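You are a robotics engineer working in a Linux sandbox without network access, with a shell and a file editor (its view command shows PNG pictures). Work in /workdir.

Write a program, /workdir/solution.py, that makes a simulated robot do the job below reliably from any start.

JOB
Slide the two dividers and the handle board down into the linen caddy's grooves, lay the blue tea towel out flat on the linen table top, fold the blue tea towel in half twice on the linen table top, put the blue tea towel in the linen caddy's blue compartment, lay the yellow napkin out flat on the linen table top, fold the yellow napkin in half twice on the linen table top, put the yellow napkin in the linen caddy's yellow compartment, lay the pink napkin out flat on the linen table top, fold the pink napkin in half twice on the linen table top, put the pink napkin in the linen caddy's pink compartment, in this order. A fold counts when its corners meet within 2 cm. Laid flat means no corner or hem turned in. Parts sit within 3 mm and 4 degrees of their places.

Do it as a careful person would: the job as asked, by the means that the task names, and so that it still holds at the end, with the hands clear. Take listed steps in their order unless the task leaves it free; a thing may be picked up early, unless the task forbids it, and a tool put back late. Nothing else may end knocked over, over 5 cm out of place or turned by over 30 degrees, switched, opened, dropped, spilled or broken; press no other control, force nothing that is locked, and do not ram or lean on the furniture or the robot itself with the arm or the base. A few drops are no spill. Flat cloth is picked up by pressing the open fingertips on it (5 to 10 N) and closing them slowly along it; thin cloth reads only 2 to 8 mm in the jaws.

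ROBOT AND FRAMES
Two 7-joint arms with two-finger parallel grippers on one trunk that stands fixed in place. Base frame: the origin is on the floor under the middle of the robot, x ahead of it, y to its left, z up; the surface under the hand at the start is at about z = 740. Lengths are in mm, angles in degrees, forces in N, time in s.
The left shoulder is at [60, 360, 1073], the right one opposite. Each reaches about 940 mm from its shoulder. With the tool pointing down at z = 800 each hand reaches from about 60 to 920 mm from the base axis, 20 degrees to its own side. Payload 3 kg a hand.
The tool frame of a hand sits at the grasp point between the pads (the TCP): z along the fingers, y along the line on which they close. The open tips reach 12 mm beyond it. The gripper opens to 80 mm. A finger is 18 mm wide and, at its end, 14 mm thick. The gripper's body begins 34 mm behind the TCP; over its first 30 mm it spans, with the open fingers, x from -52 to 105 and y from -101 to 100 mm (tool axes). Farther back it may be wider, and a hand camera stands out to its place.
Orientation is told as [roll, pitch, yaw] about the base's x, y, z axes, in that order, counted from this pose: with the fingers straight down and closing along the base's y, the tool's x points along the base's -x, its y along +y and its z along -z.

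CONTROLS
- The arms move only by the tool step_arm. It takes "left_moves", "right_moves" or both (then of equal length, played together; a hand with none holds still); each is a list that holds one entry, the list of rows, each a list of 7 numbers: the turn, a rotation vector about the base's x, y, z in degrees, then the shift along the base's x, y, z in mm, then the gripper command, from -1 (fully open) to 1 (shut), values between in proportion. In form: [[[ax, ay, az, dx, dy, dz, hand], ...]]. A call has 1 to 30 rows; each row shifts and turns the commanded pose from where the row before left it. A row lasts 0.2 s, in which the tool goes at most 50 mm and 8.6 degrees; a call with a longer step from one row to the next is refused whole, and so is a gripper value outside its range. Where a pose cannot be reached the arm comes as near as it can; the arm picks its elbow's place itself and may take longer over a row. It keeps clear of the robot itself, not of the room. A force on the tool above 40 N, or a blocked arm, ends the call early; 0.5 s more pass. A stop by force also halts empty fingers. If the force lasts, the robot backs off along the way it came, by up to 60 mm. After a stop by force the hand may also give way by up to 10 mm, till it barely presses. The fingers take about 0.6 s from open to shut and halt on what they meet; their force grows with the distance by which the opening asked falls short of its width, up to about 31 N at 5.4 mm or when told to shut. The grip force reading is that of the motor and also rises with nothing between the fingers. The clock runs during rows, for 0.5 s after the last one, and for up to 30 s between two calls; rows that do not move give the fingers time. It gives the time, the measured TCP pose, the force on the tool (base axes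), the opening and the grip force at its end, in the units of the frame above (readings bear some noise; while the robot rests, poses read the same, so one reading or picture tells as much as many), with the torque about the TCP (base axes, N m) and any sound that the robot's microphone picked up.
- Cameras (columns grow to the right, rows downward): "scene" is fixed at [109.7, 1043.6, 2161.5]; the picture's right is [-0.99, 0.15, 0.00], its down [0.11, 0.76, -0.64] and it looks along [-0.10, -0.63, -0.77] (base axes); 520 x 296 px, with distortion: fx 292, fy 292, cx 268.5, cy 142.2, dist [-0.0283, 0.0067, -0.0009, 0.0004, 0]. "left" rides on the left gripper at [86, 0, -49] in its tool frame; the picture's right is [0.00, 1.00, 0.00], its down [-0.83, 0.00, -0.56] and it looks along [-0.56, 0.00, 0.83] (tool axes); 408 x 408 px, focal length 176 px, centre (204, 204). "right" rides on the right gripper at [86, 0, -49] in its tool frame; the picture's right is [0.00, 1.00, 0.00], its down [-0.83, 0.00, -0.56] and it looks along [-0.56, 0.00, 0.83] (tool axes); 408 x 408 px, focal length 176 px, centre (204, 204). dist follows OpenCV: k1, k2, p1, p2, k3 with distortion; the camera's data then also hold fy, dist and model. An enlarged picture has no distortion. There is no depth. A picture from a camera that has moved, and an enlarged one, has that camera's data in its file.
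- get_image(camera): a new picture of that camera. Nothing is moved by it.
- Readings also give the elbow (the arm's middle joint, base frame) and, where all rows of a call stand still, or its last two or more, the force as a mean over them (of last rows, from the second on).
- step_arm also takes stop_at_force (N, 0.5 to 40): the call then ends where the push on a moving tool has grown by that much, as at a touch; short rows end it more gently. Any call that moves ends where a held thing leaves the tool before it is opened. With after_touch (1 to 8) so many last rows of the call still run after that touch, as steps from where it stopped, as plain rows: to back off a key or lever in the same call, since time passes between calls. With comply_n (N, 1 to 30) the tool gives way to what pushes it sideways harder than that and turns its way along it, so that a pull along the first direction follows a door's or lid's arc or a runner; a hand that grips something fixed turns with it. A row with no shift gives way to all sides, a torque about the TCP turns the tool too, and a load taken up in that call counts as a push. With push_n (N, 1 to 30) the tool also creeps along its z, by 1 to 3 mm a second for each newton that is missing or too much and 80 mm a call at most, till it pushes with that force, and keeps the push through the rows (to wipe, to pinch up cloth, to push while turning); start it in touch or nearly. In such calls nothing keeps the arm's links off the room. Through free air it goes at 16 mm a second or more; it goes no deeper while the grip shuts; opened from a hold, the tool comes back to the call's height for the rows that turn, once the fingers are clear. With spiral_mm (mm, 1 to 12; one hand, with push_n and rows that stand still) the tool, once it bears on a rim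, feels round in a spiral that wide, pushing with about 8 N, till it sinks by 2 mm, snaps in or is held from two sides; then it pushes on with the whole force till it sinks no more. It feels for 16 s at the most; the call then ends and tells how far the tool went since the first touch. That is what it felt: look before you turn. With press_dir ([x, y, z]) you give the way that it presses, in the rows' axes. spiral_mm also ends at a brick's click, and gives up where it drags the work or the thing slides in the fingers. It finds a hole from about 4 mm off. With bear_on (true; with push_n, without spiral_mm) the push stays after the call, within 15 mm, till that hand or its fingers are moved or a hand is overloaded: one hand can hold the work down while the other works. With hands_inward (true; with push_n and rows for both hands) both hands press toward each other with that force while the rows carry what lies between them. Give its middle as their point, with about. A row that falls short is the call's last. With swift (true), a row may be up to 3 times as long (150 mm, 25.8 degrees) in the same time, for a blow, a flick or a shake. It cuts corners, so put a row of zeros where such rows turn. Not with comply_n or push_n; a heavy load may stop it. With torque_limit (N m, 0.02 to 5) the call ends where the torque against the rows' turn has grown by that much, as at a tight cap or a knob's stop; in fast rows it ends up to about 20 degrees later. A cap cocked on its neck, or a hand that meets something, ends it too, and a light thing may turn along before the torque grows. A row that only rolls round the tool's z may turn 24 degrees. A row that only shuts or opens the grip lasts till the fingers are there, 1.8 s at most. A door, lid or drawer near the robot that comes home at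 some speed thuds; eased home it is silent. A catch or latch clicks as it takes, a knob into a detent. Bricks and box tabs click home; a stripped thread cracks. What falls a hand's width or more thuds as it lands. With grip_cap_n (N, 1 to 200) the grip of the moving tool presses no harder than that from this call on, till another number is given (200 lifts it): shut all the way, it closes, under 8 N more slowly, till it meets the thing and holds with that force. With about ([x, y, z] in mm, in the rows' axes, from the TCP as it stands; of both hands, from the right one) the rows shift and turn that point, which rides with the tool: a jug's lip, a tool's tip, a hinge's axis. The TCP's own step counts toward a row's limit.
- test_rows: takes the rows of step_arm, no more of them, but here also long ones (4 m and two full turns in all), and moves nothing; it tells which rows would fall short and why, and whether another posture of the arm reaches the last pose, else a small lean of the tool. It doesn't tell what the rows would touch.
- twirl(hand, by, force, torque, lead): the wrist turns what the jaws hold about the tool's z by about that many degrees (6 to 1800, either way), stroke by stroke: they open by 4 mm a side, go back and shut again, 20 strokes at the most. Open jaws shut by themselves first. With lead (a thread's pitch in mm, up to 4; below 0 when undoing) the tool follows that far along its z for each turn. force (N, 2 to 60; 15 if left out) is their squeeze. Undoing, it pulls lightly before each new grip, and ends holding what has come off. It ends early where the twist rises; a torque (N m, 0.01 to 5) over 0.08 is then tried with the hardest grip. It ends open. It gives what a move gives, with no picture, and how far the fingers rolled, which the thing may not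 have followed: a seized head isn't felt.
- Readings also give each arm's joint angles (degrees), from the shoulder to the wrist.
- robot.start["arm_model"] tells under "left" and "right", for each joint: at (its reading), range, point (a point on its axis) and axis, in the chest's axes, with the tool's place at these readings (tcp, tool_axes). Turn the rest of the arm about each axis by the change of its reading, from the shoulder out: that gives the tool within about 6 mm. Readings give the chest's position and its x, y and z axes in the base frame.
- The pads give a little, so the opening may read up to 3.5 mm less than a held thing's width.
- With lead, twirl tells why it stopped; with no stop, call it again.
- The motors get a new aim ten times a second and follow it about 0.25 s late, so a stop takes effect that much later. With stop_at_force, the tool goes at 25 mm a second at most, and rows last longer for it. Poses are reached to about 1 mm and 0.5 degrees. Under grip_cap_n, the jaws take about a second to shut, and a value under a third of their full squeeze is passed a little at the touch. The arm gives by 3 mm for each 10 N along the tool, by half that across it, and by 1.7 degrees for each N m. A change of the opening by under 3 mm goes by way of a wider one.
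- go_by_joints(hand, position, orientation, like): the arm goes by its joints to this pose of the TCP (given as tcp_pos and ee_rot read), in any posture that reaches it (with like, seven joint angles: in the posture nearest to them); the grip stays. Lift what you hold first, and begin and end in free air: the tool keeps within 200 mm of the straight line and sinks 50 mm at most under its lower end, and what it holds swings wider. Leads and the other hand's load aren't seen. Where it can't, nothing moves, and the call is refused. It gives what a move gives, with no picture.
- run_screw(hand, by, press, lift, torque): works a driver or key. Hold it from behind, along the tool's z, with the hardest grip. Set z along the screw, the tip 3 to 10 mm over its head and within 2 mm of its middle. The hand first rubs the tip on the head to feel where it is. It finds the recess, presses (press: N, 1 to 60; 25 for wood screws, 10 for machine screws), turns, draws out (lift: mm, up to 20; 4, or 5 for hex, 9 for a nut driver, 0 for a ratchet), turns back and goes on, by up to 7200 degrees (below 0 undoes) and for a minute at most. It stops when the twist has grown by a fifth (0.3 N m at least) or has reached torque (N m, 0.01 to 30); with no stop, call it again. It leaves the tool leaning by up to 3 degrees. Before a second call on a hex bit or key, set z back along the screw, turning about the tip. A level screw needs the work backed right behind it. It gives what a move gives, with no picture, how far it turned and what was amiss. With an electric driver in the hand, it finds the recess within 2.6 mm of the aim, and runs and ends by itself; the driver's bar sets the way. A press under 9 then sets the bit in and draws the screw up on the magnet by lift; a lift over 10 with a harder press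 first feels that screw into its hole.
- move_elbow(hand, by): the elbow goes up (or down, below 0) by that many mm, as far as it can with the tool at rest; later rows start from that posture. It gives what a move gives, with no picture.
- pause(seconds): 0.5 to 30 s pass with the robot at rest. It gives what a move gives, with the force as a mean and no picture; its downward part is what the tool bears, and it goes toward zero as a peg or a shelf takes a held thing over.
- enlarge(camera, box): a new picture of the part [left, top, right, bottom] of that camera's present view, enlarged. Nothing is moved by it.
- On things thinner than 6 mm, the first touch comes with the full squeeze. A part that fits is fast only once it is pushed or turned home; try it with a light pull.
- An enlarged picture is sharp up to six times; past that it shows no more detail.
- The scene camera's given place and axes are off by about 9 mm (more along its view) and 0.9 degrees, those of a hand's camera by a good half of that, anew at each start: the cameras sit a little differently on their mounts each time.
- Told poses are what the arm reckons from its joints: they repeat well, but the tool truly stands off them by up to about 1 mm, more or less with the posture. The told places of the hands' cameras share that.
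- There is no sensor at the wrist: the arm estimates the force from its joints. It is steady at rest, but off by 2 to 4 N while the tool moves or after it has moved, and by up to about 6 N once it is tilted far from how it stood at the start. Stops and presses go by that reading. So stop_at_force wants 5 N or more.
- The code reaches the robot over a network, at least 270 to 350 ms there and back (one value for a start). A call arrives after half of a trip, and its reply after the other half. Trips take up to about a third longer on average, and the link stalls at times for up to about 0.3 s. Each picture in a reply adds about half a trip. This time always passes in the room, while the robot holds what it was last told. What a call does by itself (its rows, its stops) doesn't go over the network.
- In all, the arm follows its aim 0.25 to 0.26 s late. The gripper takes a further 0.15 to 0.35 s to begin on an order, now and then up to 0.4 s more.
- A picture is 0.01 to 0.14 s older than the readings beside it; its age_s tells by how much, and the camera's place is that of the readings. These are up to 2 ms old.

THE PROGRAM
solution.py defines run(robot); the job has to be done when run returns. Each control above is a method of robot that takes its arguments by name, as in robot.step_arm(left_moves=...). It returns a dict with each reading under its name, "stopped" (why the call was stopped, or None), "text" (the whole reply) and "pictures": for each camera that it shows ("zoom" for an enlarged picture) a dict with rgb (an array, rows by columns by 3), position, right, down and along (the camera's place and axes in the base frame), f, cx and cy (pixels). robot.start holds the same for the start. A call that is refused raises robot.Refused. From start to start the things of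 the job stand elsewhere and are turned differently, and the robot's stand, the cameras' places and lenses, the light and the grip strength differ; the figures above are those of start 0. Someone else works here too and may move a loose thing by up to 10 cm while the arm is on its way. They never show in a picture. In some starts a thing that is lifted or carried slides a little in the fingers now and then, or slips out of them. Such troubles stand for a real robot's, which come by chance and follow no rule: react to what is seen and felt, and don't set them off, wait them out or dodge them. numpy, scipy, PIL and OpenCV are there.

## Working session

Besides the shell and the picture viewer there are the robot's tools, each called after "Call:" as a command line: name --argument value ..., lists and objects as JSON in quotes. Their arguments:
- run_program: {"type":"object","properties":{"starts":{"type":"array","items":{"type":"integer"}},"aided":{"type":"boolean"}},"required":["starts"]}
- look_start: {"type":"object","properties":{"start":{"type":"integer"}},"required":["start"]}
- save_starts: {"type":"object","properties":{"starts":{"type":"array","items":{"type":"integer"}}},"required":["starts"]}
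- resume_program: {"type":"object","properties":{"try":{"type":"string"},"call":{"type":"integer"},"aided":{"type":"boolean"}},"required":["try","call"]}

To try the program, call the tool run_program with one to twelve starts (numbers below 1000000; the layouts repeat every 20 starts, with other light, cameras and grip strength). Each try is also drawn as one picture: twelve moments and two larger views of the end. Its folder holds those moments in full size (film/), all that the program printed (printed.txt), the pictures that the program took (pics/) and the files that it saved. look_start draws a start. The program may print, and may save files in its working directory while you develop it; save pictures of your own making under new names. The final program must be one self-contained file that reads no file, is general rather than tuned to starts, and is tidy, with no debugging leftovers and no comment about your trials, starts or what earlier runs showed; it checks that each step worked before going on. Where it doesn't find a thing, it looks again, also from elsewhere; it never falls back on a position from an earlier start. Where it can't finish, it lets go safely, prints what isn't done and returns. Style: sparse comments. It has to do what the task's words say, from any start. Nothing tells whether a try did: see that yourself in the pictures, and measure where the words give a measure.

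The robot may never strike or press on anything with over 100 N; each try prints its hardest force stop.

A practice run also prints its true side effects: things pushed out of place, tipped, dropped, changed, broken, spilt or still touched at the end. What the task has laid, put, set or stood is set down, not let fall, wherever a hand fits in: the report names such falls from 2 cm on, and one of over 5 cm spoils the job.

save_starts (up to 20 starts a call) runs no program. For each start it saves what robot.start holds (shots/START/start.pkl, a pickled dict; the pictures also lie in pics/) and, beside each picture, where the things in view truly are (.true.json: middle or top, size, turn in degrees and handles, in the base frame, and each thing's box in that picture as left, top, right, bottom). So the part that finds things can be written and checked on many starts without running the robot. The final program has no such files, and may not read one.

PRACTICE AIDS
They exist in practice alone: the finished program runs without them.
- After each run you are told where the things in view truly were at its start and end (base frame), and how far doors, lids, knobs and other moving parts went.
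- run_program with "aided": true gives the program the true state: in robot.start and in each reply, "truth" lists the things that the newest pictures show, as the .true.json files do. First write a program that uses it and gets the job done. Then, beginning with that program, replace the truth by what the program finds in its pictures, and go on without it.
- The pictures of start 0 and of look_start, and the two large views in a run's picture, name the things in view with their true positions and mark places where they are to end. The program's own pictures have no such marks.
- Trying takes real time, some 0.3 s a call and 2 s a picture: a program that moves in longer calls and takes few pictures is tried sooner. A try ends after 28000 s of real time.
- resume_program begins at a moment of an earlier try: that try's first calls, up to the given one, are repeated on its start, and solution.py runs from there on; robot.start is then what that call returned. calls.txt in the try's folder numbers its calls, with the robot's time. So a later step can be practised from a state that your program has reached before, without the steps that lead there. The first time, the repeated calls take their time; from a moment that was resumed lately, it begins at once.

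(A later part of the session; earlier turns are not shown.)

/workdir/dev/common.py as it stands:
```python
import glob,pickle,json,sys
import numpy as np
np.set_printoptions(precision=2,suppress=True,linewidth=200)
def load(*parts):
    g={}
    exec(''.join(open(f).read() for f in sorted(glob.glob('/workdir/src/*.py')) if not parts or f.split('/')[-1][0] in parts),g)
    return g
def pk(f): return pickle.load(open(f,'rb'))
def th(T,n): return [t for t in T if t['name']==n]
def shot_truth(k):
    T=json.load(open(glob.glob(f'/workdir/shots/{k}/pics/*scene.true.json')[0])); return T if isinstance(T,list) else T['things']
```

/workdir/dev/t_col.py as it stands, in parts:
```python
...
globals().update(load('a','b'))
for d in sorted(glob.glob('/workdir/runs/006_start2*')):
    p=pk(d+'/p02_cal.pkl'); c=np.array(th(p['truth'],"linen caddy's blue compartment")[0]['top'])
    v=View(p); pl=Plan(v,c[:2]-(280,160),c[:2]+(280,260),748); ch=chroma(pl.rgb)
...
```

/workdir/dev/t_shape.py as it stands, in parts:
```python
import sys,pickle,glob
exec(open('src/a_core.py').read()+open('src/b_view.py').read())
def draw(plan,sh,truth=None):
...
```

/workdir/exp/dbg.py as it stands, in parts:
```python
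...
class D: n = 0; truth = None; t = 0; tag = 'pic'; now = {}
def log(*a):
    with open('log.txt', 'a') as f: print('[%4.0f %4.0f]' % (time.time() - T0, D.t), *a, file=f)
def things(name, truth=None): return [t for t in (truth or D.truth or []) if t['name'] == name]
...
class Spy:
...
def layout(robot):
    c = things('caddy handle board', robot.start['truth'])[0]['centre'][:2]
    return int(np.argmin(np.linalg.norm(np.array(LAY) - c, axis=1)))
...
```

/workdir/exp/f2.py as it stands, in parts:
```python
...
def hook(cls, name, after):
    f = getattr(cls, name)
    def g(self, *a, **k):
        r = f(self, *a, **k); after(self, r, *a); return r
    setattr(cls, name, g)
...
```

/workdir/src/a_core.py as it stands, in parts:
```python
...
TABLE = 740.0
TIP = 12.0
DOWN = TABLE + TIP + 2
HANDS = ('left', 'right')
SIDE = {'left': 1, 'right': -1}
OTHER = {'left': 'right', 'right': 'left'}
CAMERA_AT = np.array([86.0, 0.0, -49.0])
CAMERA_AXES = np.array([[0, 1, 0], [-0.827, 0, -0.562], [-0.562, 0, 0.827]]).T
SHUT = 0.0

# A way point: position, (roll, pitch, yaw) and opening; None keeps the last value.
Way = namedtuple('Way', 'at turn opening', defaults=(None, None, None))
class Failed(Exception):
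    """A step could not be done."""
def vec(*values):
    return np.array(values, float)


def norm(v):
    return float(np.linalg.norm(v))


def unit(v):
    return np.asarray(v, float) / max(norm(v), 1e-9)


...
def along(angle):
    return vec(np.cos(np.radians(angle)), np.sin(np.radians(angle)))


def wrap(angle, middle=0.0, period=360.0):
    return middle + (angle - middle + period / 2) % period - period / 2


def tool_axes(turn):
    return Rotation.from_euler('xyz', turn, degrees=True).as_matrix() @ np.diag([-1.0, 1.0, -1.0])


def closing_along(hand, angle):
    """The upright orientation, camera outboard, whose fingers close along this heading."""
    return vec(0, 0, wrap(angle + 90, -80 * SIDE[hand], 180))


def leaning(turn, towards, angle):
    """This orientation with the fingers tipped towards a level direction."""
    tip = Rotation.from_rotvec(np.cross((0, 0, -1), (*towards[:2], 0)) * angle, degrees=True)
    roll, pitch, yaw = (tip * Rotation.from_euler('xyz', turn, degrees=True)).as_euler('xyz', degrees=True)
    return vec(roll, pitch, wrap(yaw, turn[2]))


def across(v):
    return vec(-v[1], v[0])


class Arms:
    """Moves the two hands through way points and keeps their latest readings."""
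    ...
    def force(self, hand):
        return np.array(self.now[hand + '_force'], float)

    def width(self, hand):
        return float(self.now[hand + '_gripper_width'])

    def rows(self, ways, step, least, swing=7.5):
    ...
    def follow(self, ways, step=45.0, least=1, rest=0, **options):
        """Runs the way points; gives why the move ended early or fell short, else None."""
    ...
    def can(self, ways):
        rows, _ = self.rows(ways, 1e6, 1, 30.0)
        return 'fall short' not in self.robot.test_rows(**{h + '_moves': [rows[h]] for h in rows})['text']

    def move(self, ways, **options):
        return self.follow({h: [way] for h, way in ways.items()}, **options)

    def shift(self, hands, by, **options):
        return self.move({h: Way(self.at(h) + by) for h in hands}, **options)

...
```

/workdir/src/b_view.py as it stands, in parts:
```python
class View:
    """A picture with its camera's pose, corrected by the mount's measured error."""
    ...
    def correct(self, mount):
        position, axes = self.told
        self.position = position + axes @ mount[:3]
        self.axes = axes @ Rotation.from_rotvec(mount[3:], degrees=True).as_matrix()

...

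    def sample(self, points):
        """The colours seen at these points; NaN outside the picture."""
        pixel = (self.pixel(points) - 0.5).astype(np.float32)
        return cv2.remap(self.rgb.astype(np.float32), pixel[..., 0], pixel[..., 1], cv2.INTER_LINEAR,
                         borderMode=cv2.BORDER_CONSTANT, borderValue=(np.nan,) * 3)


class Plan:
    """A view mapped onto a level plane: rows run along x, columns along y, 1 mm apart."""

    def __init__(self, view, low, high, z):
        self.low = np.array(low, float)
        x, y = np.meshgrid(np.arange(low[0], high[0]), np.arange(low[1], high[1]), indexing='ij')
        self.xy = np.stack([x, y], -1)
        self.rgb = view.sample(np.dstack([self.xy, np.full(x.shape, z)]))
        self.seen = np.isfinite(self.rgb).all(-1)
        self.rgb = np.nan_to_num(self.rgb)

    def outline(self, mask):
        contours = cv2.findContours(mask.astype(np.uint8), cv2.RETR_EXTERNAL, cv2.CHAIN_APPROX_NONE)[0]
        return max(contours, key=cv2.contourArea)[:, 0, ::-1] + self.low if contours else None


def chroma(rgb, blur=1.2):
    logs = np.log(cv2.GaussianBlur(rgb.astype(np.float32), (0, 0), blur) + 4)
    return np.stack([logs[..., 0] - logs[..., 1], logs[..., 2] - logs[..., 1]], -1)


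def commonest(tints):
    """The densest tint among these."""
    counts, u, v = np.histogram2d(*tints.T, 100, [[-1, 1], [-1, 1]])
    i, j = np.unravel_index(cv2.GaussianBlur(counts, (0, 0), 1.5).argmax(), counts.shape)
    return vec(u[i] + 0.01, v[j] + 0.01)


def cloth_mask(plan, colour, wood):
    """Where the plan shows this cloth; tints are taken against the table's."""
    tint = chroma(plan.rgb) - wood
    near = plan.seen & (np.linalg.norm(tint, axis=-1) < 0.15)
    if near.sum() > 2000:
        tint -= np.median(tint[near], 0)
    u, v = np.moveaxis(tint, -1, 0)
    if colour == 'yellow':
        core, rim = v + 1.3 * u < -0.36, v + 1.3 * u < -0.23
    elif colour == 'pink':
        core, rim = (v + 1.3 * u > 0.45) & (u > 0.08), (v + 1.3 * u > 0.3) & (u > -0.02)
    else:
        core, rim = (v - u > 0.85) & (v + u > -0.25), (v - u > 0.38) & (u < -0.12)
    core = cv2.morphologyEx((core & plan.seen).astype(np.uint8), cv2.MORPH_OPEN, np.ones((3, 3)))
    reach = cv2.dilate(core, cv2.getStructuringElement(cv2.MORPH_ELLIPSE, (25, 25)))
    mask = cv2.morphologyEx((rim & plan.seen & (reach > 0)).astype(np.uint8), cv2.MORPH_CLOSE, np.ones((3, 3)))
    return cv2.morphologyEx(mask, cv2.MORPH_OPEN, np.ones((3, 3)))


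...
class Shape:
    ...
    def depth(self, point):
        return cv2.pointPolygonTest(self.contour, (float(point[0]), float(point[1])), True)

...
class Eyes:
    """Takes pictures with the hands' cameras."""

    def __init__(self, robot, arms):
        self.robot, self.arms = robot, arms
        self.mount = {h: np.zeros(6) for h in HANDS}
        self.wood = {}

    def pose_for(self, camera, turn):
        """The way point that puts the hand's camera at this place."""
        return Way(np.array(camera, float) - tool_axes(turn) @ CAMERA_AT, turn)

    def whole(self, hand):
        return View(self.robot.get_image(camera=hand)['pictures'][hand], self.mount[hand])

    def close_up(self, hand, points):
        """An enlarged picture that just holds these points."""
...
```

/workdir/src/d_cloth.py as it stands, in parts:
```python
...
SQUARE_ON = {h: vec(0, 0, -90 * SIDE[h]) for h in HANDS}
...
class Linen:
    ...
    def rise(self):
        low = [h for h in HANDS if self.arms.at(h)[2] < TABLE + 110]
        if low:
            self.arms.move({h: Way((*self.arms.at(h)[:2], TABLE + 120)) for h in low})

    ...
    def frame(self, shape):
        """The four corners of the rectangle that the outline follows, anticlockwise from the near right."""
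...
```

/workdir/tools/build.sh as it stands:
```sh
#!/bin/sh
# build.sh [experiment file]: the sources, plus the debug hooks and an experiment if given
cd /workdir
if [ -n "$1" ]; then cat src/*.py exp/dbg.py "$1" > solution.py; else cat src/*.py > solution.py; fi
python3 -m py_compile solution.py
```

```bash
cd /workdir && python3 - <<'E'
s=open('src/b_view.py').read()
old=s[s.index("    def sample(self, points):"):s.index("class Plan:")]
new='''    def depth(self, points):
        return (np.asarray(points, float) - self.position) @ self.axes[:, 2]


def sample(image, pixels):
    """The picture's values at these pixels; NaN outside it."""
    pixels = (pixels - 0.5).astype(np.float32)
    return cv2.remap(image.astype(np.float32), pixels[..., 0], pixels[..., 1], cv2.INTER_LINEAR,
                     borderMode=cv2.BORDER_CONSTANT, borderValue=(np.nan,) * 3)


'''
s=s.replace(old,new)
s=s.replace('''rows run along x, columns along y, 1 mm apart."""

    def __init__(self, view, low, high, z):
        self.low = np.array(low, float)
        x, y = np.meshgrid(np.arange(low[0], high[0]), np.arange(low[1], high[1]), indexing='ij')
        self.xy = np.stack([x, y], -1)
        self.rgb = view.sample(np.dstack([self.xy, np.full(x.shape, z)]))
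''','''rows run along x, columns along y."""

    def __init__(self, view, low, high, z, cell=1):
        self.low = np.array(low, float)
        x, y = np.meshgrid(np.arange(low[0], high[0], cell), np.arange(low[1], high[1], cell), indexing='ij')
        self.xy = np.stack([x, y], -1)
        self.rgb = sample(view.rgb, view.pixel(np.dstack([self.xy, np.full(x.shape, z)])))
''')
s=s.replace('''def cloth_mask(''','''def rim_marks(view, corners, level, reach):
    """Where the level drops across a convex body's outline: two corners and a pixel for each mark."""
    pixels = view.pixel(corners)
    hull = cv2.convexHull(pixels.astype(np.float32), returnPoints=False)[:, 0]
    offsets = np.linspace(-reach, reach, 41)
    marks = []
    for i, j in zip(hull, np.roll(hull, -1)):
        count = int(np.clip(norm(corners[j] - corners[i]) / 5, 6, 30))
        points = corners[i] + np.linspace(0.1, 0.9, count)[:, None] * (corners[j] - corners[i])
        outward = -across(unit(pixels[j] - pixels[i])) * view.f / view.depth(points)[:, None]
        profiles = sample(level, view.pixel(points)[:, None] + outward[:, None] * offsets[:, None])
        for pixel, out, profile in zip(view.pixel(points), outward, profiles):
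            drop = profile[:-4] - profile[4:]
            k = int(np.argmax(drop))
            if np.isfinite(drop).all() and 0 < k < len(drop) - 1 and profile[:k + 1].max() - profile[k + 4:].min() > 0.45:
                weights = np.maximum(drop - 0.6 * drop[k], 0) * (np.abs(np.arange(len(drop)) - k) < 9)
                marks.append((i, j, *(pixel + out * (weights @ offsets[2:-2]) / weights.sum()), 1 / norm(out)))
    return np.array(marks).reshape(-1, 5)


def rim_gaps(view, corners, marks):
    """How far each mark lies off the outline, in mm."""
    pixels = view.pixel(corners)
    first, second = pixels[marks[:, 0].astype(int)], pixels[marks[:, 1].astype(int)]
    way, to = second - first, marks[:, 2:4] - first
    return (way[:, 1] * to[:, 0] - way[:, 0] * to[:, 1]) / np.linalg.norm(way, axis=1) * marks[:, 4]


def fit_outlines(start, doubt, scene, reaches):
    """Adjusts the parameters until scene(parameters), a list of (view, corners, level), fits the pictures.

    Gives the parameters and the number of marks that agree with them."""
    start = found = np.array(start, float)
    for reach in reaches:
        marks = [rim_marks(*item, reach) for item in scene(found)]

        def misfit(values):
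            gaps = [rim_gaps(view, corners, m) for (view, corners, _), m in zip(scene(values), marks)]
            return np.concatenate(gaps + [(values - start) / doubt * 0.3])

        found = least_squares(misfit, found, loss='soft_l1', f_scale=reach / 12, x_scale=doubt, max_nfev=40).x
    return found, int((np.abs(misfit(found)[:-len(found)]) < 0.8).sum())


def cloth_mask(''')
open('src/b_view.py','w').write(s)
E
cat > src/c1_caddy.py <<'E'


FLOOR = TABLE + 8
RIM = TABLE + 48
PATCH = vec(47.4, 79.8)
# Each compartment's place along the caddy, and its patch's tint against the caddy's green.
COMPARTMENTS = {'yellow': (-166.0, vec(0.24, -0.44)), 'blue': (0.0, vec(-0.17, 0.39)), 'pink': (166.0, vec(0.44, 0.19))}
SQUARE = np.array([(-1, -1), (1, -1), (1, 1), (-1, 1)], float)


def placed(pose, points):
    """Points given in the frame (x, y, heading), in the base frame."""
    points = np.asarray(points, float)
    return pose[:2] + points[..., :1] * along(pose[2]) + points[..., 1:2] * along(pose[2] + 90)


def raised(points, z):
    points = np.asarray(points, float)[..., :2]
    return np.concatenate([points, np.full(points.shape[:-1] + (1,), z)], -1)


def spot_caddy(view):
    """The caddy's rough pose from its three patches, or None."""
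    plan = Plan(view, (100, -800), (1200, 400), FLOOR, 4)
    tint = np.where(plan.seen[..., None], cv2.blur(chroma(plan.rgb), (7, 7)), np.nan)
    best, pose = 0.45, None
    for angle in range(-30, 31, 4):
        def seen_at(*point):
            return np.roll(tint, -np.rint(placed(vec(0, 0, angle), point) / 4).astype(int), (0, 1))

        shares = []
        for place, contrast in COMPARTMENTS.values():
            for x, y in SQUARE:
                step = seen_at(place + 24 * x, 55 * y) - seen_at(place + 70 * x, 55 * y)
                shares.append(np.clip(1 - np.linalg.norm(step - contrast, axis=-1) / norm(contrast), 0, 1))
        score = cv2.blur(np.nan_to_num(shares).mean(0), (3, 13))
        if score.max() > best:
            best, pose = score.max(), vec(*plan.xy[np.unravel_index(score.argmax(), score.shape)], angle)
    return pose


def patch_levels(view):
    tint = chroma(view.rgb, 0.7)
    return {colour: tint @ contrast / (contrast @ contrast) for colour, (_, contrast) in COMPARTMENTS.items()}


def patches(view, levels, pose):
    """The scene of the coloured patches in one view."""
    scene = []
    for colour, level in levels.items():
        corners = raised(placed(pose, SQUARE * PATCH + (COMPARTMENTS[colour][0], 0)), FLOOR)
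        if view.depth(corners).min() > 20:
            scene.append((view, corners, level))
    return scene
E
cat > dev/t_cal.py <<'E'
from common import *
import time
g=load('a','b','c'); globals().update(g)
for k in range(20):
    s=pk(f'/workdir/shots/{k}/start.pkl'); c=th(shot_truth(k),"linen caddy's blue compartment")[0]['top']
    p=spot_caddy(View(s['pictures']['right'])); print(k, None if p is None else p-(*c[:2],0),end='; ')
print()
for d in sorted(glob.glob('/workdir/runs/006_start2*')):
    t=time.time()
    P=[pk(f) for f in sorted(glob.glob(d+'/p0*_cal.pkl'))]; c=np.array(th(P[1]['truth'],"linen caddy's blue compartment")[0]['top'])
    V=[View(p) for p in P]; L=[patch_levels(v) for v in V]; p0=spot_caddy(V[0])
    def scene(q):
        PATCH[:]=q[9:11]; out=[]
        for v,l in zip(V,L): v.correct(q[3:9]); out+=patches(v,l,q[:3])
        return out
    q,n=fit_outlines(np.r_[p0,np.zeros(6),47.4,79.8],np.r_[30,30,10,5,5,5,.6,.6,.6,5,5],scene,(22,10,5,3))
    gaps=[rim_gaps(v,cn,rim_marks(v,cn,l,3)) for v,cn,l in scene(q)]
    print(d[-2:],q[:3]-(*c[:2],0),q[3:9],q[9:],n,'rms',np.median(np.abs(np.concatenate(gaps))).round(2),round(time.time()-t,1))
E
cd dev && python3 t_cal.py
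```

```text
0 [ 4. 15.  2.]; 1 [ 0. -3. -2.]; 2 [  6. -11.   2.]; 3 [ 2.  3. -2.]; 4 [ 2. -1.  2.]; 5 [ 4. -1.  2.]; 6 [10.  3. -2.]; 7 [0. 5. 2.]; 8 [2. 3. 2.]; 9 [ 2. -3.  2.]; 10 [14.  3. -2.]; 11 [ 0.  9. -2.]; 12 [ 4.  9. -2.]; 13 [2. 5. 2.]; 14 [ 0. -1.  2.]; 15 [-8. 11.  2.]; 16 [0. 1. 2.]; 17 [ 0. -3.  2.]; 18 [-2.  5.  2.]; 19 [-2. 11.  2.]; Traceback (most recent call last):
  File "/workdir/dev/t_cal.py", line 16, in <module>
    q,n=fit_outlines(np.r_[p0,np.zeros(6),47.4,79.8],np.r_[30,30,10,5,5,5,.6,.6,.6,5,5],scene,(22,10,5,3))
        ~~~~~~~~~~~~^^^^^^^^^^^^^^^^^^^^^^^^^^^^^^^^^^^^^^^^^^^^^^^^^^^^^^^^^^^^^^^^^^^^^^^^^^^^^^^^^^^^^^
  File "<string>", line 259, in fit_outlines
    return func(*args, **kwargs)
    result = trf(vector_fun.fun, vector_fun.jac, x0, f0, J0, lb, ub, ftol, xtol,
                 gtol, max_nfev, x_scale, loss_function, tr_solver,
                 tr_options.copy(), verbose, callback=callback_wrapped)
    return trf_no_bounds(
        fun, jac, x0, f0, J0, ftol, xtol, gtol, max_nfev, x_scale,
        loss_function, tr_solver, tr_options, verbose, callback=callback)
    cost_new = loss_function(f_new, cost_only=True)
    loss(z, rho, cost_only=cost_only)
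    ~~~~^^^^^^^^^^^^^^^^^^^^^^^^^^^^^
    rho[0] = 2 * (t**0.5 - 1)
    ~~~^^^
ValueError: could not broadcast input array from shape (713,) into shape (982,)
```

```bash
cd /workdir && python3 - <<'E'
s=open('src/c1_caddy.py').read()
i=s.index("    scene = []\n")
s=s[:i]+'''    return [(view, raised(placed(pose, SQUARE * PATCH + (COMPARTMENTS[colour][0], 0)), FLOOR), level)
            for colour, level in levels.items()]
'''
open('src/c1_caddy.py','w').write(s)
s=open('src/b_view.py').read()
s=s.replace('''    pixels = view.pixel(corners)
    hull =''','''    if view.depth(corners).min() < 10:
        return np.empty((0, 5))
    pixels = view.pixel(corners)
    hull =''')
open('src/b_view.py','w').write(s)
E
cd dev && python3 t_cal.py | tail -n +2
```

```text
20 [0.76 0.66 0.46] [ 0.96  0.46 10.86 -0.22  0.99 -0.48] [50.04 85.17] 955 rms 0.29 0.8
21 [-1.23  1.22  0.29] [ 5.28 -2.06  2.47 -0.25 -0.16 -0.14] [50.12 85.15] 977 rms 0.3 0.8
22 [-1.11  0.56 -0.01] [ -1.34   1.29 -13.85   0.4    0.19  -0.39] [50.06 85.08] 957 rms 0.33 0.8
23 [ 1.32 -0.43  0.3 ] [ 3.4  -3.05  5.63  0.15  0.55 -0.99] [50.02 85.09] 941 rms 0.29 0.8
24 [1.24 1.87 0.38] [ 3.37 -3.14 -8.33  0.43  0.   -0.01] [50.09 85.21] 975 rms 0.29 0.8
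26 [ 0.9  -0.95 -0.04] [ 1.76  3.89  0.12  0.29  0.03 -0.31] [50.06 85.16] 957 rms 0.27 0.9
28 [ 1.78  0.69 -0.3 ] [ 1.01  1.97 10.3   0.    0.11  0.11] [50.05 85.01] 928 rms 0.33 0.8
29 [ 0.21 -0.8  -0.01] [ 4.16  2.66 -0.6   0.3   0.7   0.29] [50.03 85.3 ] 917 rms 0.33 0.8
```

```bash
cd /workdir && sed -i 's/PATCH = vec(47.4, 79.8)/PATCH = vec(50, 85)/' src/c1_caddy.py && cat > dev/t_board.py <<'E'
from common import *
g=load('a','b','c'); globals().update(g)
import pickle
cal={}
for d in sorted(glob.glob('/workdir/runs/006_start2*')):
    P=[pk(f) for f in sorted(glob.glob(d+'/p0*_cal.pkl'))]
    V=[View(p) for p in P]; L=[patch_levels(v) for v in V]; p0=spot_caddy(V[0])
    def scene(q):
        out=[]
        for v,l in zip(V,L): v.correct(q[3:9]); out+=patches(v,l,q[:3])
        return out
    q,n=fit_outlines(np.r_[p0,np.zeros(6)],np.r_[30,30,10,5,5,8,.6,.6,.6],scene,(22,10,5,3))
    pl=Plan(V[0],q[:2]+(-280,135),q[:2]+(100,400),TABLE); wood=commonest(chroma(pl.rgb)[pl.seen]); cal[d]=(q,wood)
pickle.dump(cal,open('cal.pkl','wb'))
# side view of the handle board, mapped on its plane
ims=[]
for d in list(cal)[:3]:
    q,wood=cal[d]; v=View(pk(d+'/p01_cal.pkl'),q[3:9])
    y,z=np.meshgrid(np.arange(-140,140,.5),np.arange(830,740,-.5))
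    im=sample(v.rgb,v.pixel(np.dstack([np.full(y.shape,q[0]+246),y+q[1],z])))
    ims.append(np.nan_to_num(im)[...,::-1].astype(np.uint8))
for d in cal:
    q,wood=cal[d]; out=[]
    for f in sorted(glob.glob(d+'/p*_held.pkl')):
        p=pk(f); t=chroma(p['rgb'],.7)-wood
        out.append((np.median(t[170:240,198:204].reshape(-1,2),0), np.median(t[100:200,240:280].reshape(-1,2),0)))
    print(d[-2:],wood,*[f'{a}/{b}' for a,b in out])
cv2.imwrite('../view/a.png',np.vstack(ims))
E
cd dev && python3 t_board.py
```

```text
20 [ 0.21 -0.23] [-0.14  0.17]/[ 0.05 -0.03] [-0.13  0.17]/[ 0.06 -0.05]
21 [ 0.25 -0.27] [-0.02  0.04]/[ 0.03 -0.02] [-0.03  0.05]/[ 0.03 -0.02] [-0.12  0.07]/[0.01 0.01]
22 [ 0.17 -0.21] [-0.17  0.19]/[ 0.02 -0.05] [-0.17  0.19]/[ 0.03 -0.06] [-0.28  0.09]/[-0.   -0.01]
23 [ 0.19 -0.21] [-0.05  0.1 ]/[ 0.02 -0.01] [-0.09  0.12]/[ 0.03 -0.03] [-0.19  0.12]/[0.01 0.02]
24 [ 0.25 -0.25] [-0.17  0.19]/[ 0.03 -0.04] [-0.17  0.19]/[ 0.02 -0.03] [-0.27  0.09]/[ 0.   -0.01]
26 [ 0.27 -0.23] [-0.16  0.19]/[ 0.02 -0.02] [-0.16  0.19]/[ 0.03 -0.04] [-0.28  0.08]/[ 0.01 -0.01]
28 [ 0.17 -0.17] [-0.19  0.22]/[ 0.01 -0.01] [-0.19  0.21]/[ 0.01 -0.01] [-0.31  0.13]/[-0.01  0.01]
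29 [ 0.27 -0.29] [-0.11  0.16]/[0.   0.01] [-0.09  0.13]/[-0.01  0.02] [-0.21  0.11]/[-0.02  0.04]
```

View /workdir/view/a.png

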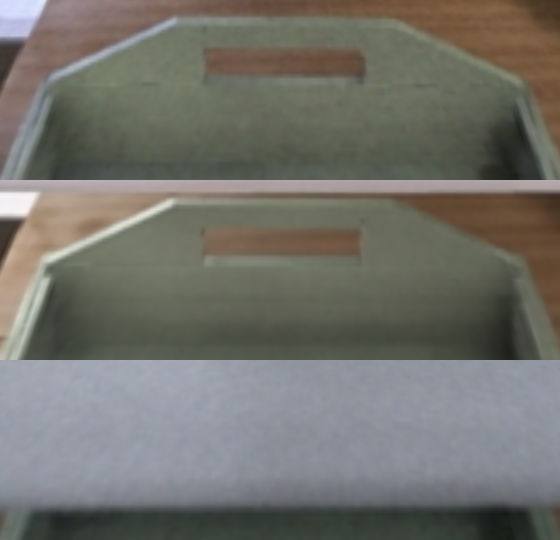

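```bash
cd /workdir && cat > dev/t_edge.py <<'E'
from common import *
g=load('a','b','c'); globals().update(g)
from scipy.ndimage import median_filter
cal=pk('cal.pkl'); rows=[]
for d,(q,wood) in cal.items():
    c=th(pk(d+'/p02_cal.pkl')['truth'],"linen caddy's blue compartment")[0]['top']; front=c[0]-297; out=[]
    for n in (1,2,3):
        v=View(pk(d+f'/p0{n}_cal.pkl'),q[3:9]); pl=Plan(v,(front-100,q[1]-140),(front+100,q[1]+300),TABLE)
        out.append(cv2.resize(np.clip(pl.rgb*1.2,0,255).astype(np.uint8)[...,::-1],None,fx=.6,fy=.6))
    rows.append(np.hstack(out))
cv2.imwrite('../view/a.png',np.hstack([np.vstack(rows[:4]),np.vstack(rows[4:8])]))
E
cd dev && python3 t_edge.py
```

```text
Traceback (most recent call last):
  File "/workdir/dev/t_edge.py", line 11, in <module>
    cv2.imwrite('../view/a.png',np.hstack([np.vstack(rows[:4]),np.vstack(rows[4:8])]))
                                           ~~~~~~~~~^^^^^^^^^^
ValueError: all the input array dimensions except for the concatenation axis must match exactly, but along dimension 1, the array at index 0 has size 795 and the array at index 1 has size 792
```

View /workdir/view/a.png

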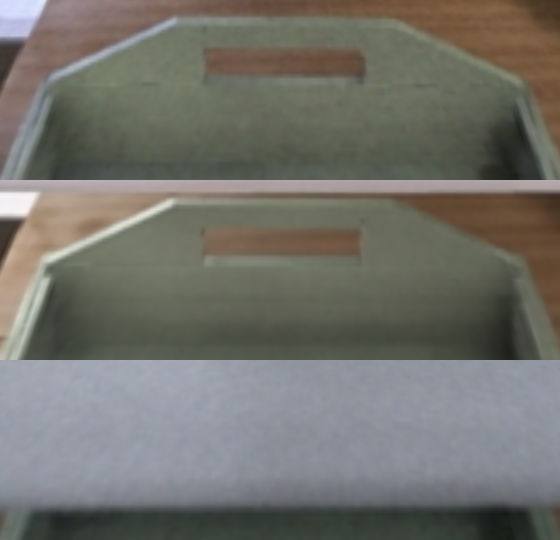

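```bash
cd /workdir/dev && sed -i 's/None,fx=.6,fy=.6/(264,120)/' t_edge.py && python3 t_edge.py
```

```text
(no output)
```

View /workdir/view/a.png

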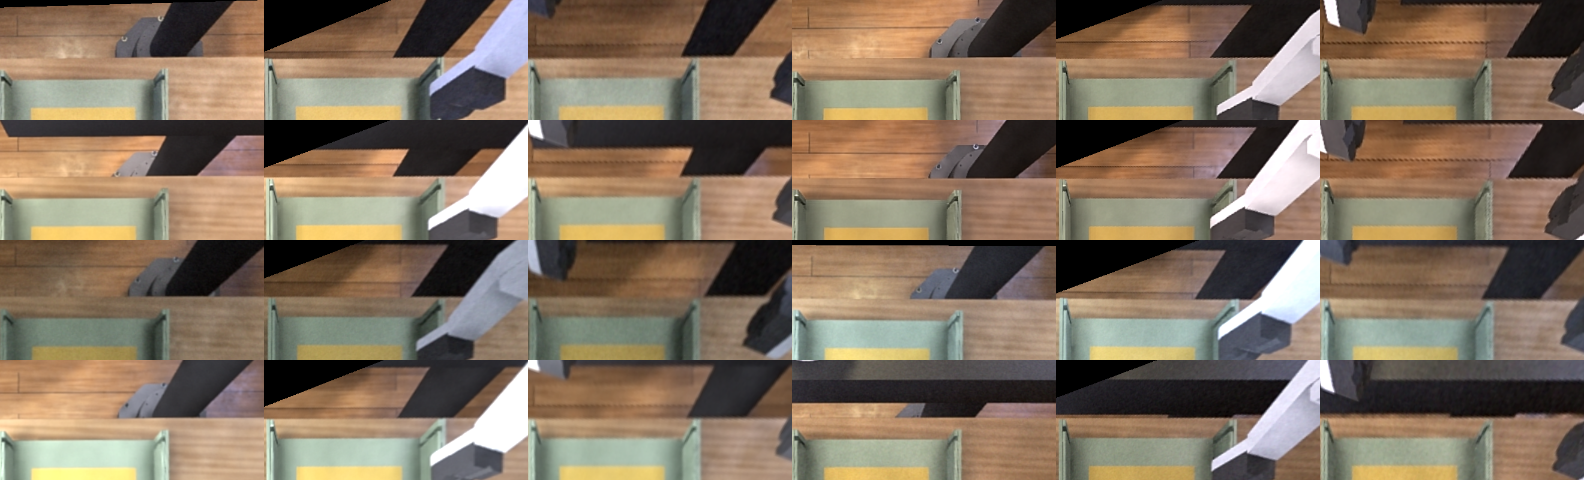

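```bash
cd /workdir && cat >> src/c1_caddy.py <<'E'


class Table:
    """Where the caddy stands and which part of the table top is free to work on."""

    def __init__(self, arms, eyes):
        self.arms, self.eyes = arms, eyes
        self.caddy = self.find_caddy()
        views = self.calibrate()
        self.front = self.front_edge(views['right'][::2])
        self.back = self.front + 325
        for hand in HANDS:
            plan = Plan(views[hand][0], (self.front + 10, self.right + 15), (self.back, self.right + 300), TABLE, 2)
            eyes.wood[hand] = commonest(chroma(plan.rgb)[plan.seen])

    @property
    def right(self):
        return placed(self.caddy, SQUARE * CADDY)[:, 1].max()

    def find_caddy(self):
        pose = spot_caddy(View(self.arms.robot.start['pictures']['right']))
        for camera in ((420, -380, 1180), (600, -300, 1180), (350, -150, 1180)):
            if pose is None:
                self.eyes.go('right', camera, vec(0, 15, 0))
                pose = spot_caddy(self.eyes.whole('right'))
        if pose is None:
            raise Failed('the caddy is not to be seen')
        return pose

    def calibrate(self):
        """Measures the caddy's pose and both cameras' mounts from several sides; gives the views."""
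        x, y, _ = self.caddy
        stations = {'right': [((x - 200, y + 50, 1050), (0, 18, 0)), ((x - 80, y - 70, 990), (0, 14, 90)),
                              ((x, y - 20, 1040), (0, 10, 160))],
                    'left': [((x - 240, max(y + 210, -170), 1080), (0, 0, -55)),
                             ((x - 80, max(y + 250, -110), 1100), (0, 0, -115))]}
        views = {hand: [] for hand in HANDS}
        for hand, poses in stations.items():
            for camera, turn in poses:
                self.eyes.go(hand, camera, vec(*turn))
                views[hand].append(self.eyes.whole(hand))
        levels = {view: patch_levels(view) for hand in HANDS for view in views[hand]}

        def scene(values):
            items = []
            for hand, mount in zip(HANDS, values[3:].reshape(2, 6)):
                for view in views[hand]:
                    view.correct(mount)
                    items += patches(view, levels[view], values[:3])
            return items

        found, agreeing = fit_outlines(np.r_[self.caddy, np.zeros(12)], np.r_[30, 30, 10, MOUNT_DOUBT, MOUNT_DOUBT],
                                       scene, (24, 12, 5, 3))
        if agreeing < 400:
            raise Failed('the caddy could not be measured')
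        self.caddy = found[:3]
        self.eyes.mount = dict(zip(HANDS, found[3:].reshape(2, 6)))
        return views

    def front_edge(self, views):
        """The table's near edge: where it cuts off the dark stand of the robot in every view."""
        end = placed(self.caddy, SQUARE * CADDY)[:, 0].min()
        steps = []
        for view in views:
            plan = Plan(view, (end - 150, self.caddy[1] - 100), (end - 4, self.caddy[1] + 280), TABLE)
            light = np.log(plan.rgb[..., 0] + 10)
            both = plan.seen[6:] & plan.seen[:-6]
            steps.append(((light[6:] - light[:-6]) * both).mean(1))
        return plan.low[0] + 3 + int(np.argmax(np.min(steps, 0)))

    def measure_caddy(self, hand):
        """Updates the caddy's pose from where the hand stands; true if the patches were seen."""
        view = self.eyes.whole(hand)
        levels, mount = patch_levels(view), self.eyes.mount[hand]

        def scene(values):
            view.correct(mount + np.r_[view.told[1][2] * values[3], 0, 0, 0])
            return patches(view, levels, values[:3])

        for start in (self.caddy, spot_caddy(view)):
            if start is not None:
                found, agreeing = fit_outlines(np.r_[start, 0], (20, 20, 5, 1), scene, (16, 6, 2.5))
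                if agreeing > 55:
                    self.caddy = found[:3]
                    return True
        return False
E
python3 - <<'E'
s=open('/workdir/src/c1_caddy.py').read()
s=s.replace("PATCH = vec(50, 85)\n","CADDY = vec(262, 125)\nPATCH = vec(50, 85)\nMOUNT_DOUBT = vec(4, 4, 8, 0.6, 0.6, 0.6)\n")
s=s.replace('''        for start in (self.caddy, spot_caddy(view)):
            if start is not None:
                found, agreeing = fit_outlines(np.r_[start, 0], (20, 20, 5, 1), scene, (16, 6, 2.5))
                if agreeing > 55:
                    self.caddy = found[:3]
                    return True
        return False
''','''        found, agreeing = fit_outlines(np.r_[self.caddy, 0], (20, 20, 5, 1), scene, (16, 6, 2.5))
        if agreeing > 55:
            self.caddy = found[:3]
        return agreeing > 55

    def refind_caddy(self):
        self.eyes.go('right', self.caddy * (1, 1, 0) + (-130, -60, 1120), vec(0, 15, 90))
        pose = spot_caddy(self.eyes.whole('right'))
        if pose is not None:
            self.caddy = pose
        if not self.measure_caddy('right'):
            raise Failed('the caddy is not to be seen')
''')
open('/workdir/src/c1_caddy.py','w').write(s)

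s=open('/workdir/src/b_view.py').read()
s=s.replace('''    def pose_for(self, camera, turn):
        """The way point that puts the hand's camera at this place."""
        return Way(np.array(camera, float) - tool_axes(turn) @ CAMERA_AT, turn)
''','''    def go(self, hand, camera, turn):
        """Takes the hand's camera to this place."""
        self.arms.travel({hand: Way(np.array(camera, float) - tool_axes(turn) @ CAMERA_AT, turn, 80)})
''')
open('/workdir/src/b_view.py','w').write(s)

s=open('/workdir/src/a_core.py').read()
s=s.replace('''    def shift(self, hands''','''    def rise(self, height=CLEAR):
        low = [h for h in HANDS if self.at(h)[2] < height - 10]
        if low:
            self.move({h: Way((*self.at(h)[:2], height)) for h in low})

    def make_room(self, hand, y):
        """The way point that keeps this hand out of the way of the other one at y."""
        aside = SIDE[hand] * max(330, SIDE[hand] * y + 420)
        if SIDE[hand] * (self.at(hand)[1] - aside) > -10 and self.at(hand)[2] > 1000:
            return Way()
        return Way((420, aside, 1080), SQUARE_ON[hand], 80)

    def travel(self, ways):
        """Moves through free air; a hand without a way point makes room."""
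        self.rise()
        hand, way = next(iter(ways.items()))
        return self.move({OTHER[hand]: self.make_room(OTHER[hand], way.at[1]), **ways})

    def settle(self, hand, way, within):
        """Repeats a move till the hand is this near to it, with turns counted at a board's end."""
        for _ in range(6):
            if norm(way.at - self.at(hand)) + 2 * norm(way.turn - self.turn(hand)) < within:
                return
            self.move({hand: way})

    def shift(self, hands''')
s=s.replace("HANDS = ('left'","CLEAR = TABLE + 120\nHANDS = ('left'")
s=s.replace("SHUT = 0.0\n","SHUT = 0.0\nSQUARE_ON = {h: np.array([0.0, 0.0, -90 * SIDE[h]]) for h in HANDS}\n")
open('/workdir/src/a_core.py','w').write(s)
E
cat > src/c2_boards.py <<'E'


Board = namedtuple('Board', 'name groove height')
BOARDS = (Board('near divider', -83.0, 40.0), Board('far divider', 83.0, 40.0), Board('handle board', -249.0, 70.0))
HALF_BOARD = 119.5
IN_HOLDER = TABLE + 5
OFF_CENTRE = 45.0
CARRY = TABLE + 75


def board_profile(board):
    """The outline of a board's face: along it and up from its foot."""
    top = [(55, board.height), (-55, board.height)] if board.height > 40 else []
    return np.array([(-HALF_BOARD, 0), (HALF_BOARD, 0), (HALF_BOARD, 40), *top, (-HALF_BOARD, 40)], float)


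def board_corners(board):
    return np.array([(a, b, h) for a, h in board_profile(board) for b in (-3, 3)])


def standing(points, pose, foot):
    return np.concatenate([placed(pose, points), points[..., 2:] + foot], -1)


def board_level(view, wood):
    """1 where the picture is white or pale green, 0 on the wood."""
    u, v = np.moveaxis(chroma(view.rgb, 1.0) - wood, -1, 0)
    return np.clip((v - u) / 0.28, -0.2, 1.2)


class Fitter:
    """Takes the boards from where they stand and slides them into their grooves."""

    def __init__(self, arms, eyes, table):
        self.arms, self.eyes, self.table = arms, eyes, table

    def spot(self, board, view, wood):
        """The pose of the nearest such board that stands on the table, or None."""
        table = self.table
        u, v = np.moveaxis(chroma(view.rgb, 0.7) - wood, -1, 0)
        pale = np.clip((v - u) / 0.25, 0, 1) * np.clip((0.8 - v + u) / 0.2, 0, 1)
        green = np.clip(-(u + v) / 0.12, 0, 1)
        own = pale * (green if board.height > 40 else 1 - green)
        x, y = np.meshgrid(np.arange(table.front + 20, table.back + 230, 2), np.arange(table.right + 80, table.right + 450, 4))
        middles = np.stack([x.ravel(), y.ravel()], -1)
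        middles = middles[sample(own, view.pixel(raised(middles, IN_HOLDER + board.height)).reshape(*x.shape, 2)).ravel() > 0.4]
        if not len(middles):
            return None
        run = np.linspace(-113, 113, 20)
        top = np.c_[run, 0 * run, np.interp(run, *board_profile(board)[:1:-1].T)]
        ends = np.array([(a, 0, 40) for a in (-131, -126, 126, 131)], float)
        found = []
        for angle in range(0, 180, 3):
            def seen(image, points, aside=0.0):
                away = np.sign((middles - view.position[:2]) @ along(angle + 90))[:, None, None] * along(angle + 90)
                points = standing(points, vec(0, 0, angle), IN_HOLDER) + raised(middles[:, None] + away * aside, 0)
                return np.nan_to_num(sample(image, view.pixel(points)), nan=0.3).mean(1)

            scores = seen(own, top) - 0.6 * seen(pale, top, 9) - 0.3 * seen(pale, ends)
            found += [(s, *m, angle) for s, m in zip(scores, middles) if s > 0.3]
        if not found:
            return None
        found = np.array(found)
        good = found[found[:, 0] > 0.6 * found[:, 0].max()]
        first = good[good[:, 1] < good[:, 1].min() + 22]
        return first[first[:, 0].argmax(), 1:]

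    def find(self, board):
        table = self.table
        for ahead, aside in ((-40, 190), (-120, 100), (-60, 300), (-200, 200)):
            camera = vec(min(table.back + ahead, 720), table.right + aside, 1080)
            hand = 'left' if camera[1] > 30 else 'right'
            self.eyes.go(hand, camera, SQUARE_ON[hand] + (0, 15, 0))
            view = self.eyes.close_up(hand, [(camera[0] + x, camera[1] + y, RIM) for x in (-150, 240) for y in (-200, 200)])
            pose = self.spot(board, view, self.eyes.wood[hand])
            if pose is not None:
                return pose
        raise Failed(f'the {board.name} is not to be seen standing')

    def hold_at(self, board, hand, pose, foot, lean=0.0):
        """The way point at which this hand holds a board that stands so."""
        turn = closing_along(hand, pose[2] + 90)
        outboard = tool_axes(turn)[:, 0]
        turn = leaning(turn, along(wrap(pose[2] + 90, 0, 180)), lean)
        height = board.height - (1 if board.height == 40 else 6)
        return Way(vec(*pose[:2], foot) + outboard * OFF_CENTRE - tool_axes(turn)[:, 2] * height, turn)

    def groove(self, board):
        return vec(*placed(self.table.caddy, (board.groove, 0)), self.table.caddy[2] + 90)

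    def choose_hand(self, board, pose):
        """A hand that reaches both the board and its groove, and how far it has to lean."""
        for lean in (0, 4, 8, 12):
            for hand in ('right', 'left'):
                stops = [self.hold_at(board, hand, pose + (8, 0, 0), foot, lean) for foot in (CARRY, IN_HOLDER, CARRY)]
                stops += [self.hold_at(board, hand, self.groove(board) - (8, 0, 0), foot) for foot in (CARRY, FLOOR)]
                aside = self.arms.make_room(OTHER[hand], SIDE[OTHER[hand]] * max(SIDE[OTHER[hand]] * s.at[1] for s in stops))
                if self.arms.can({hand: stops, OTHER[hand]: [aside] * len(stops)}):
                    self.arms.move({OTHER[hand]: aside})
                    return hand, lean
        raise Failed(f'the {board.name} is out of reach')

    def measure(self, board, hand, corners_for, start, doubt):
        """Fits the board's outline in a close-up of its outboard half; None if it is not there."""
        axes, at = tool_axes(self.arms.turn(hand)), self.arms.at(hand)
        view = self.eyes.close_up(hand, [at + axes @ p for p in ((112, 0, 45), (5, 0, 20))])
        level = board_level(view, self.eyes.wood[hand])
        found, agreeing = fit_outlines(start, doubt, lambda values: [(view, corners_for(values), level)], (14, 6, 2))
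        return found if agreeing > 14 else None

    def pick(self, board):
        """Grips the board and lifts it; gives the hand and the height of its grip over the foot, or None."""
        arms, pose = self.arms, self.find(board)
        hand, lean = self.choose_hand(board, pose)
        over = self.hold_at(board, hand, pose, IN_HOLDER + 48, lean)
        arms.follow({hand: [Way(over.at + (0, 0, 60), over.turn, 26), over]})
        pose = self.measure(board, hand, lambda p: standing(board_corners(board), p, IN_HOLDER), pose, (10, 10, 4))
        if pose is None:
            return None
        hold = self.hold_at(board, hand, pose, IN_HOLDER, lean)
        arms.move({hand: Way(hold.at + (0, 0, 22), hold.turn)})
        if not arms.move({hand: hold}, step=8, stop_at_force=12):
            arms.grip([hand], SHUT)
        height = arms.at(hand)[2] - IN_HOLDER
        if not self.holds(hand):
            arms.grip([hand], 26)
            return None
        arms.follow({hand: [Way(arms.at(hand) - tool_axes(hold.turn)[:, 2] * 25), self.hold_at(board, hand, pose, CARRY, lean)]}, step=12)
        return hand, height

    def holds(self, hand):
        return 2 < self.arms.width(hand) < 12

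    def in_hand(self, board, hand, height):
        """The board's pose in the fingers: along, across and turned in the tool's frame."""
        axes, at = tool_axes(self.arms.turn(hand)), self.arms.at(hand)
        return self.measure(board, hand, lambda p: at + (standing(board_corners(board), p, -height) * (1, 1, -1)) @ axes.T,
                            (-OFF_CENTRE, 0, 0), (10, 0.7, 0.4))

    def above_groove(self, board, hand, grip, height, foot):
        pose = self.groove(board)
        turn = closing_along(hand, pose[2] + 90) + (0, 0, grip[2])
        return Way(vec(*pose[:2], foot) - tool_axes(turn) @ (*grip[:2], height), turn)

    def slide_in(self, board, hand, height):
        """Lines the held board up with its grooves and lowers it; true if it went all the way down."""
        arms, grip = self.arms, self.in_hand(board, hand, height)
        if grip is None:
            return False
        arms.follow({hand: [self.above_groove(board, hand, grip, height, foot) for foot in (CARRY, RIM + 8)]}, step=25)
        if not self.holds(hand) or not self.table.measure_caddy(hand):
            return False
        entry = self.above_groove(board, hand, grip, height, RIM + 2)
        arms.settle(hand, entry, 0.8)
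        wobble = [Way(entry.at + vec(np.sin(1.1 * k) * k / 20, np.cos(0.7 * k) * k / 20, -0.45 * k),
                      entry.turn + (0, 0, np.sin(0.8 * k) * k / 45)) for k in range(1, 25)]
        if not arms.follow({hand: wobble + [Way(entry.at - (0, 0, 12), entry.turn)]}, stop_at_force=20):
            arms.move({hand: Way(entry.at - (0, 0, 48), entry.turn)}, step=5, stop_at_force=8)
        return arms.at(hand)[2] - height < FLOOR + 3

    def level(self, board, hand):
        """Presses the held board's foot on the free table, so that it sits level again; gives the grip's height."""
        arms, bench = self.arms, vec(self.table.front + 70, self.table.right + 160, 90)
        arms.move({hand: Way(arms.at(hand) + (0, 0, 75))}, step=12)
        arms.follow({hand: [self.hold_at(board, hand, bench, foot) for foot in (CARRY + 20, TABLE + 45)]}, step=25)
        arms.move({hand: self.hold_at(board, hand, bench, TABLE - 12)}, step=5, stop_at_force=8)
        height = arms.at(hand)[2] - TABLE
        arms.move({hand: self.hold_at(board, hand, bench, CARRY)}, step=15)
        return height

    def press_home(self, board, hand):
        """Lets go and presses on the board's middle; true if its top is where it belongs."""
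        arms, top = self.arms, FLOOR + board.height + TIP
        middle = self.groove(board)[:2]
        arms.follow({hand: [Way(opening=26), Way((*arms.at(hand)[:2], top + 15)), Way((*middle, top + 12), None, SHUT)]}, step=15)
        arms.move({hand: Way((*middle, top - 8))}, step=4, stop_at_force=7)
        seated = abs(arms.at(hand)[2] - top) < 3.5
        arms.rise(TABLE + 150)
        return seated

    def fit(self, board):
        for _ in range(5):
            held = self.pick(board)
            if held is None:
                continue
            hand, height = held
            for _ in range(5):
                if not self.holds(hand):
                    break
                if self.slide_in(board, hand, height):
                    if self.press_home(board, hand):
                        return
                    break
                height = self.level(board, hand)
        raise Failed(f'the {board.name} would not go into its grooves')
E
cat > dev/t_spot.py <<'E'
from common import *
import time,types
g=load('a','b','c'); globals().update(g)
cal=pk('cal.pkl')
for k in range(20):
    s=pk(f'/workdir/shots/{k}/start.pkl'); T=shot_truth(k); c=th(T,"linen caddy's blue compartment")[0]['top']
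    tab=types.SimpleNamespace(front=c[0]-297,back=c[0]+28,right=c[1]+125); F=Fitter(None,None,tab); v=View(s['pictures']['right'])
    pl=Plan(v,(tab.front+10,tab.right+15),(tab.back,tab.right+300),TABLE,2); wood=commonest(chroma(pl.rgb)[pl.seen]); t=time.time(); o=[]
    for b,n in ((BOARDS[0],'white divider'),(BOARDS[2],'caddy handle board')):
        tr=min(th(T,n),key=lambda t:t['centre'][0]); p=F.spot(b,v,wood); o.append(None if p is None else np.round(p-(*tr['centre'][:2],tr['yaw']%180)))
    print(k,*o,round(time.time()-t,1))
for d,(q,wood) in cal.items():
    c=th(pk(d+'/p02_cal.pkl')['truth'],"linen caddy's blue compartment")[0]['top']; t=Table.__new__(Table); t.caddy=q[:3]
    print(round(t.front_edge([View(pk(d+f'/p0{n}_cal.pkl'),q[3:9]) for n in (1,3)])-(c[0]-297),1),end=' ')
E
cd dev && python3 t_spot.py
```

```text
0 [-232.  -42.   61.] [ -42. -100.  -47.] 1.9
1 [-1.  0.  0.] [-22. -24.   0.] 1.3
2 [-234.   48.   60.] [-10.  -9.   0.] 1.5
3 [-161.   -2.  -20.] [-23.  -9.  -2.] 1.5
4 [-260.   47.  -25.] [-6. -7.  5.] 2.1
5 [-246.  112.  -20.] [-13.  -6.   7.] 2.1
6 [-240.   30.   68.] [ 1. -3.  5.] 2.3
7 [-257.   61.   52.] [-38.   2.   1.] 1.9
8 [-236.   31.   59.] [-36.   2.   2.] 1.7
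9 [-96. 183.  49.] [-4. -3.  1.] 1.4
10 [-240.   86.  -23.] [ 6. -4.  1.] 1.6
11 [-179.  165.  -28.] [-27.  -9.  -4.] 1.5
12 [-224.   26.   56.] [-4.  1.  2.] 1.9
13 [-182.  -18.  -25.] [-28. -19.  -4.] 1.5
14 [-218.  -13.   57.] [-18.   0.  -6.] 1.9
15 [-268.    0.   69.] [-59. -73. -33.] 2.2
16 [-147.   15.  -12.] [-32. -44.   3.] 1.7
17 [-231.   18.   60.] [-39. -18.  -6.] 2.2
18 [ -36. -119.  -47.] [ -35. -122.  -23.] 0.6
19 [-150.   49.   -5.] [-30. -23.   4.] 1.7
-5.3 -7.0 -7.2 -4.3 -4.7 -4.2 -2.0 -5.0 
```

```bash
cd /workdir && python3 - <<'E'
s=open('src/c1_caddy.py').read()
s=s.replace("            light = np.log(plan.rgb[..., 0] + 10)\n","            light = plan.rgb[..., 0] / (plan.rgb[-10:, :, 0].mean() + 1)\n")
open('src/c1_caddy.py','w').write(s)
s=open('exp/dbg.py').read()
s+='''def hook(cls, name, after=None, before=None):
    f = getattr(cls, name)
    def g(self, *a, **k):
        if before: before(self, *a)
        r = f(self, *a, **k)
        if after:
            o = after(self, r, *a)
            if o is not None: return o
        return r
    setattr(cls, name, g)
def tag(t):
    def f(*a): D.tag = t
    return f
def boards(): return [(t['centre'], t['yaw'], t['tilt']) for t in D.truth or [] if 'board' in t['name'] or 'div' in t['name']]
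'''
open('exp/dbg.py','w').write(s)
E
cat > exp/g1.py <<'E'
def on_spot(s, r, board, view, wood):
    T = [t for t in things('white divider' if board.height == 40 else 'caddy handle board') if t['centre'][1] > s.table.right]
    if not T: return
    t = min(T, key=lambda t: t['centre'][0]); p = vec(*t['centre'][:2], t['yaw'] % 180); D.p = p
    pickle.dump(dict(mount=s.eyes.mount, wood=s.eyes.wood, caddy=s.table.caddy, front=s.table.front), open('cal.pkl', 'wb'))
    log('spot', None if r is None else r - p, t['tilt']); return p + (2, -5, 1)
hook(Fitter, 'spot', on_spot); hook(Fitter, 'find', None, tag('find')); hook(Fitter, 'choose_hand', lambda s, r, *a: log(r), tag('pre'))
hook(Fitter, 'in_hand', None, tag('held')); hook(Table, 'measure_caddy', lambda s, r, *a: log('caddy', r, s.caddy - D.c), tag('over'))
_fit = fit_outlines
def fit_outlines(*a):
    r = _fit(*a); D.agree = r[1]; return r
hook(Fitter, 'measure', lambda s, r, *a: log(D.tag, D.agree, r if r is None or D.tag == 'held' else r - D.p))
def on_settle(s, r, h, way, *a): log('settled', D.agree, s.at(h) - way.at, s.turn(h) - way.turn)
hook(Arms, 'settle', on_settle)
hook(Fitter, 'slide_in', lambda s, r, b, h, z: log('IN' if r else 'NOT IN', round(s.arms.at(h)[2] - z - FLOOR, 1), s.arms.force(h)))
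hook(Fitter, 'level', lambda s, r, *a: log('level', r)); hook(Fitter, 'press_home', lambda s, r, *a: log('home', r))
def run(robot):
    robot = Spy(robot); D.k = layout(robot); D.c = vec(*things("linen caddy's blue compartment")[0]['top'][:2], 0); D.tag = 'cal'
    a = Arms(robot); eyes = Eyes(robot, a)
    try:
        T = Table(a, eyes); log('layout', D.k, T.caddy - D.c, round(T.front - D.c[0] + 297, 1), D.agree, eyes.mount['left'], eyes.mount['right'])
        F = Fitter(a, eyes, T)
        for b in BOARDS: F.fit(b)
    except Failed as e: log('FAILED', e)
    D.tag = 'end'; eyes.go('right', (D.c[0] - 100, D.c[1], 1130), vec(0, 15, 90)); eyes.whole('right'); log([(np.array(c) - D.c).astype(int).tolist() + [y, t] for c, y, t in boards()])
E
tools/build.sh exp/g1.py
```

```text
(no output)
```

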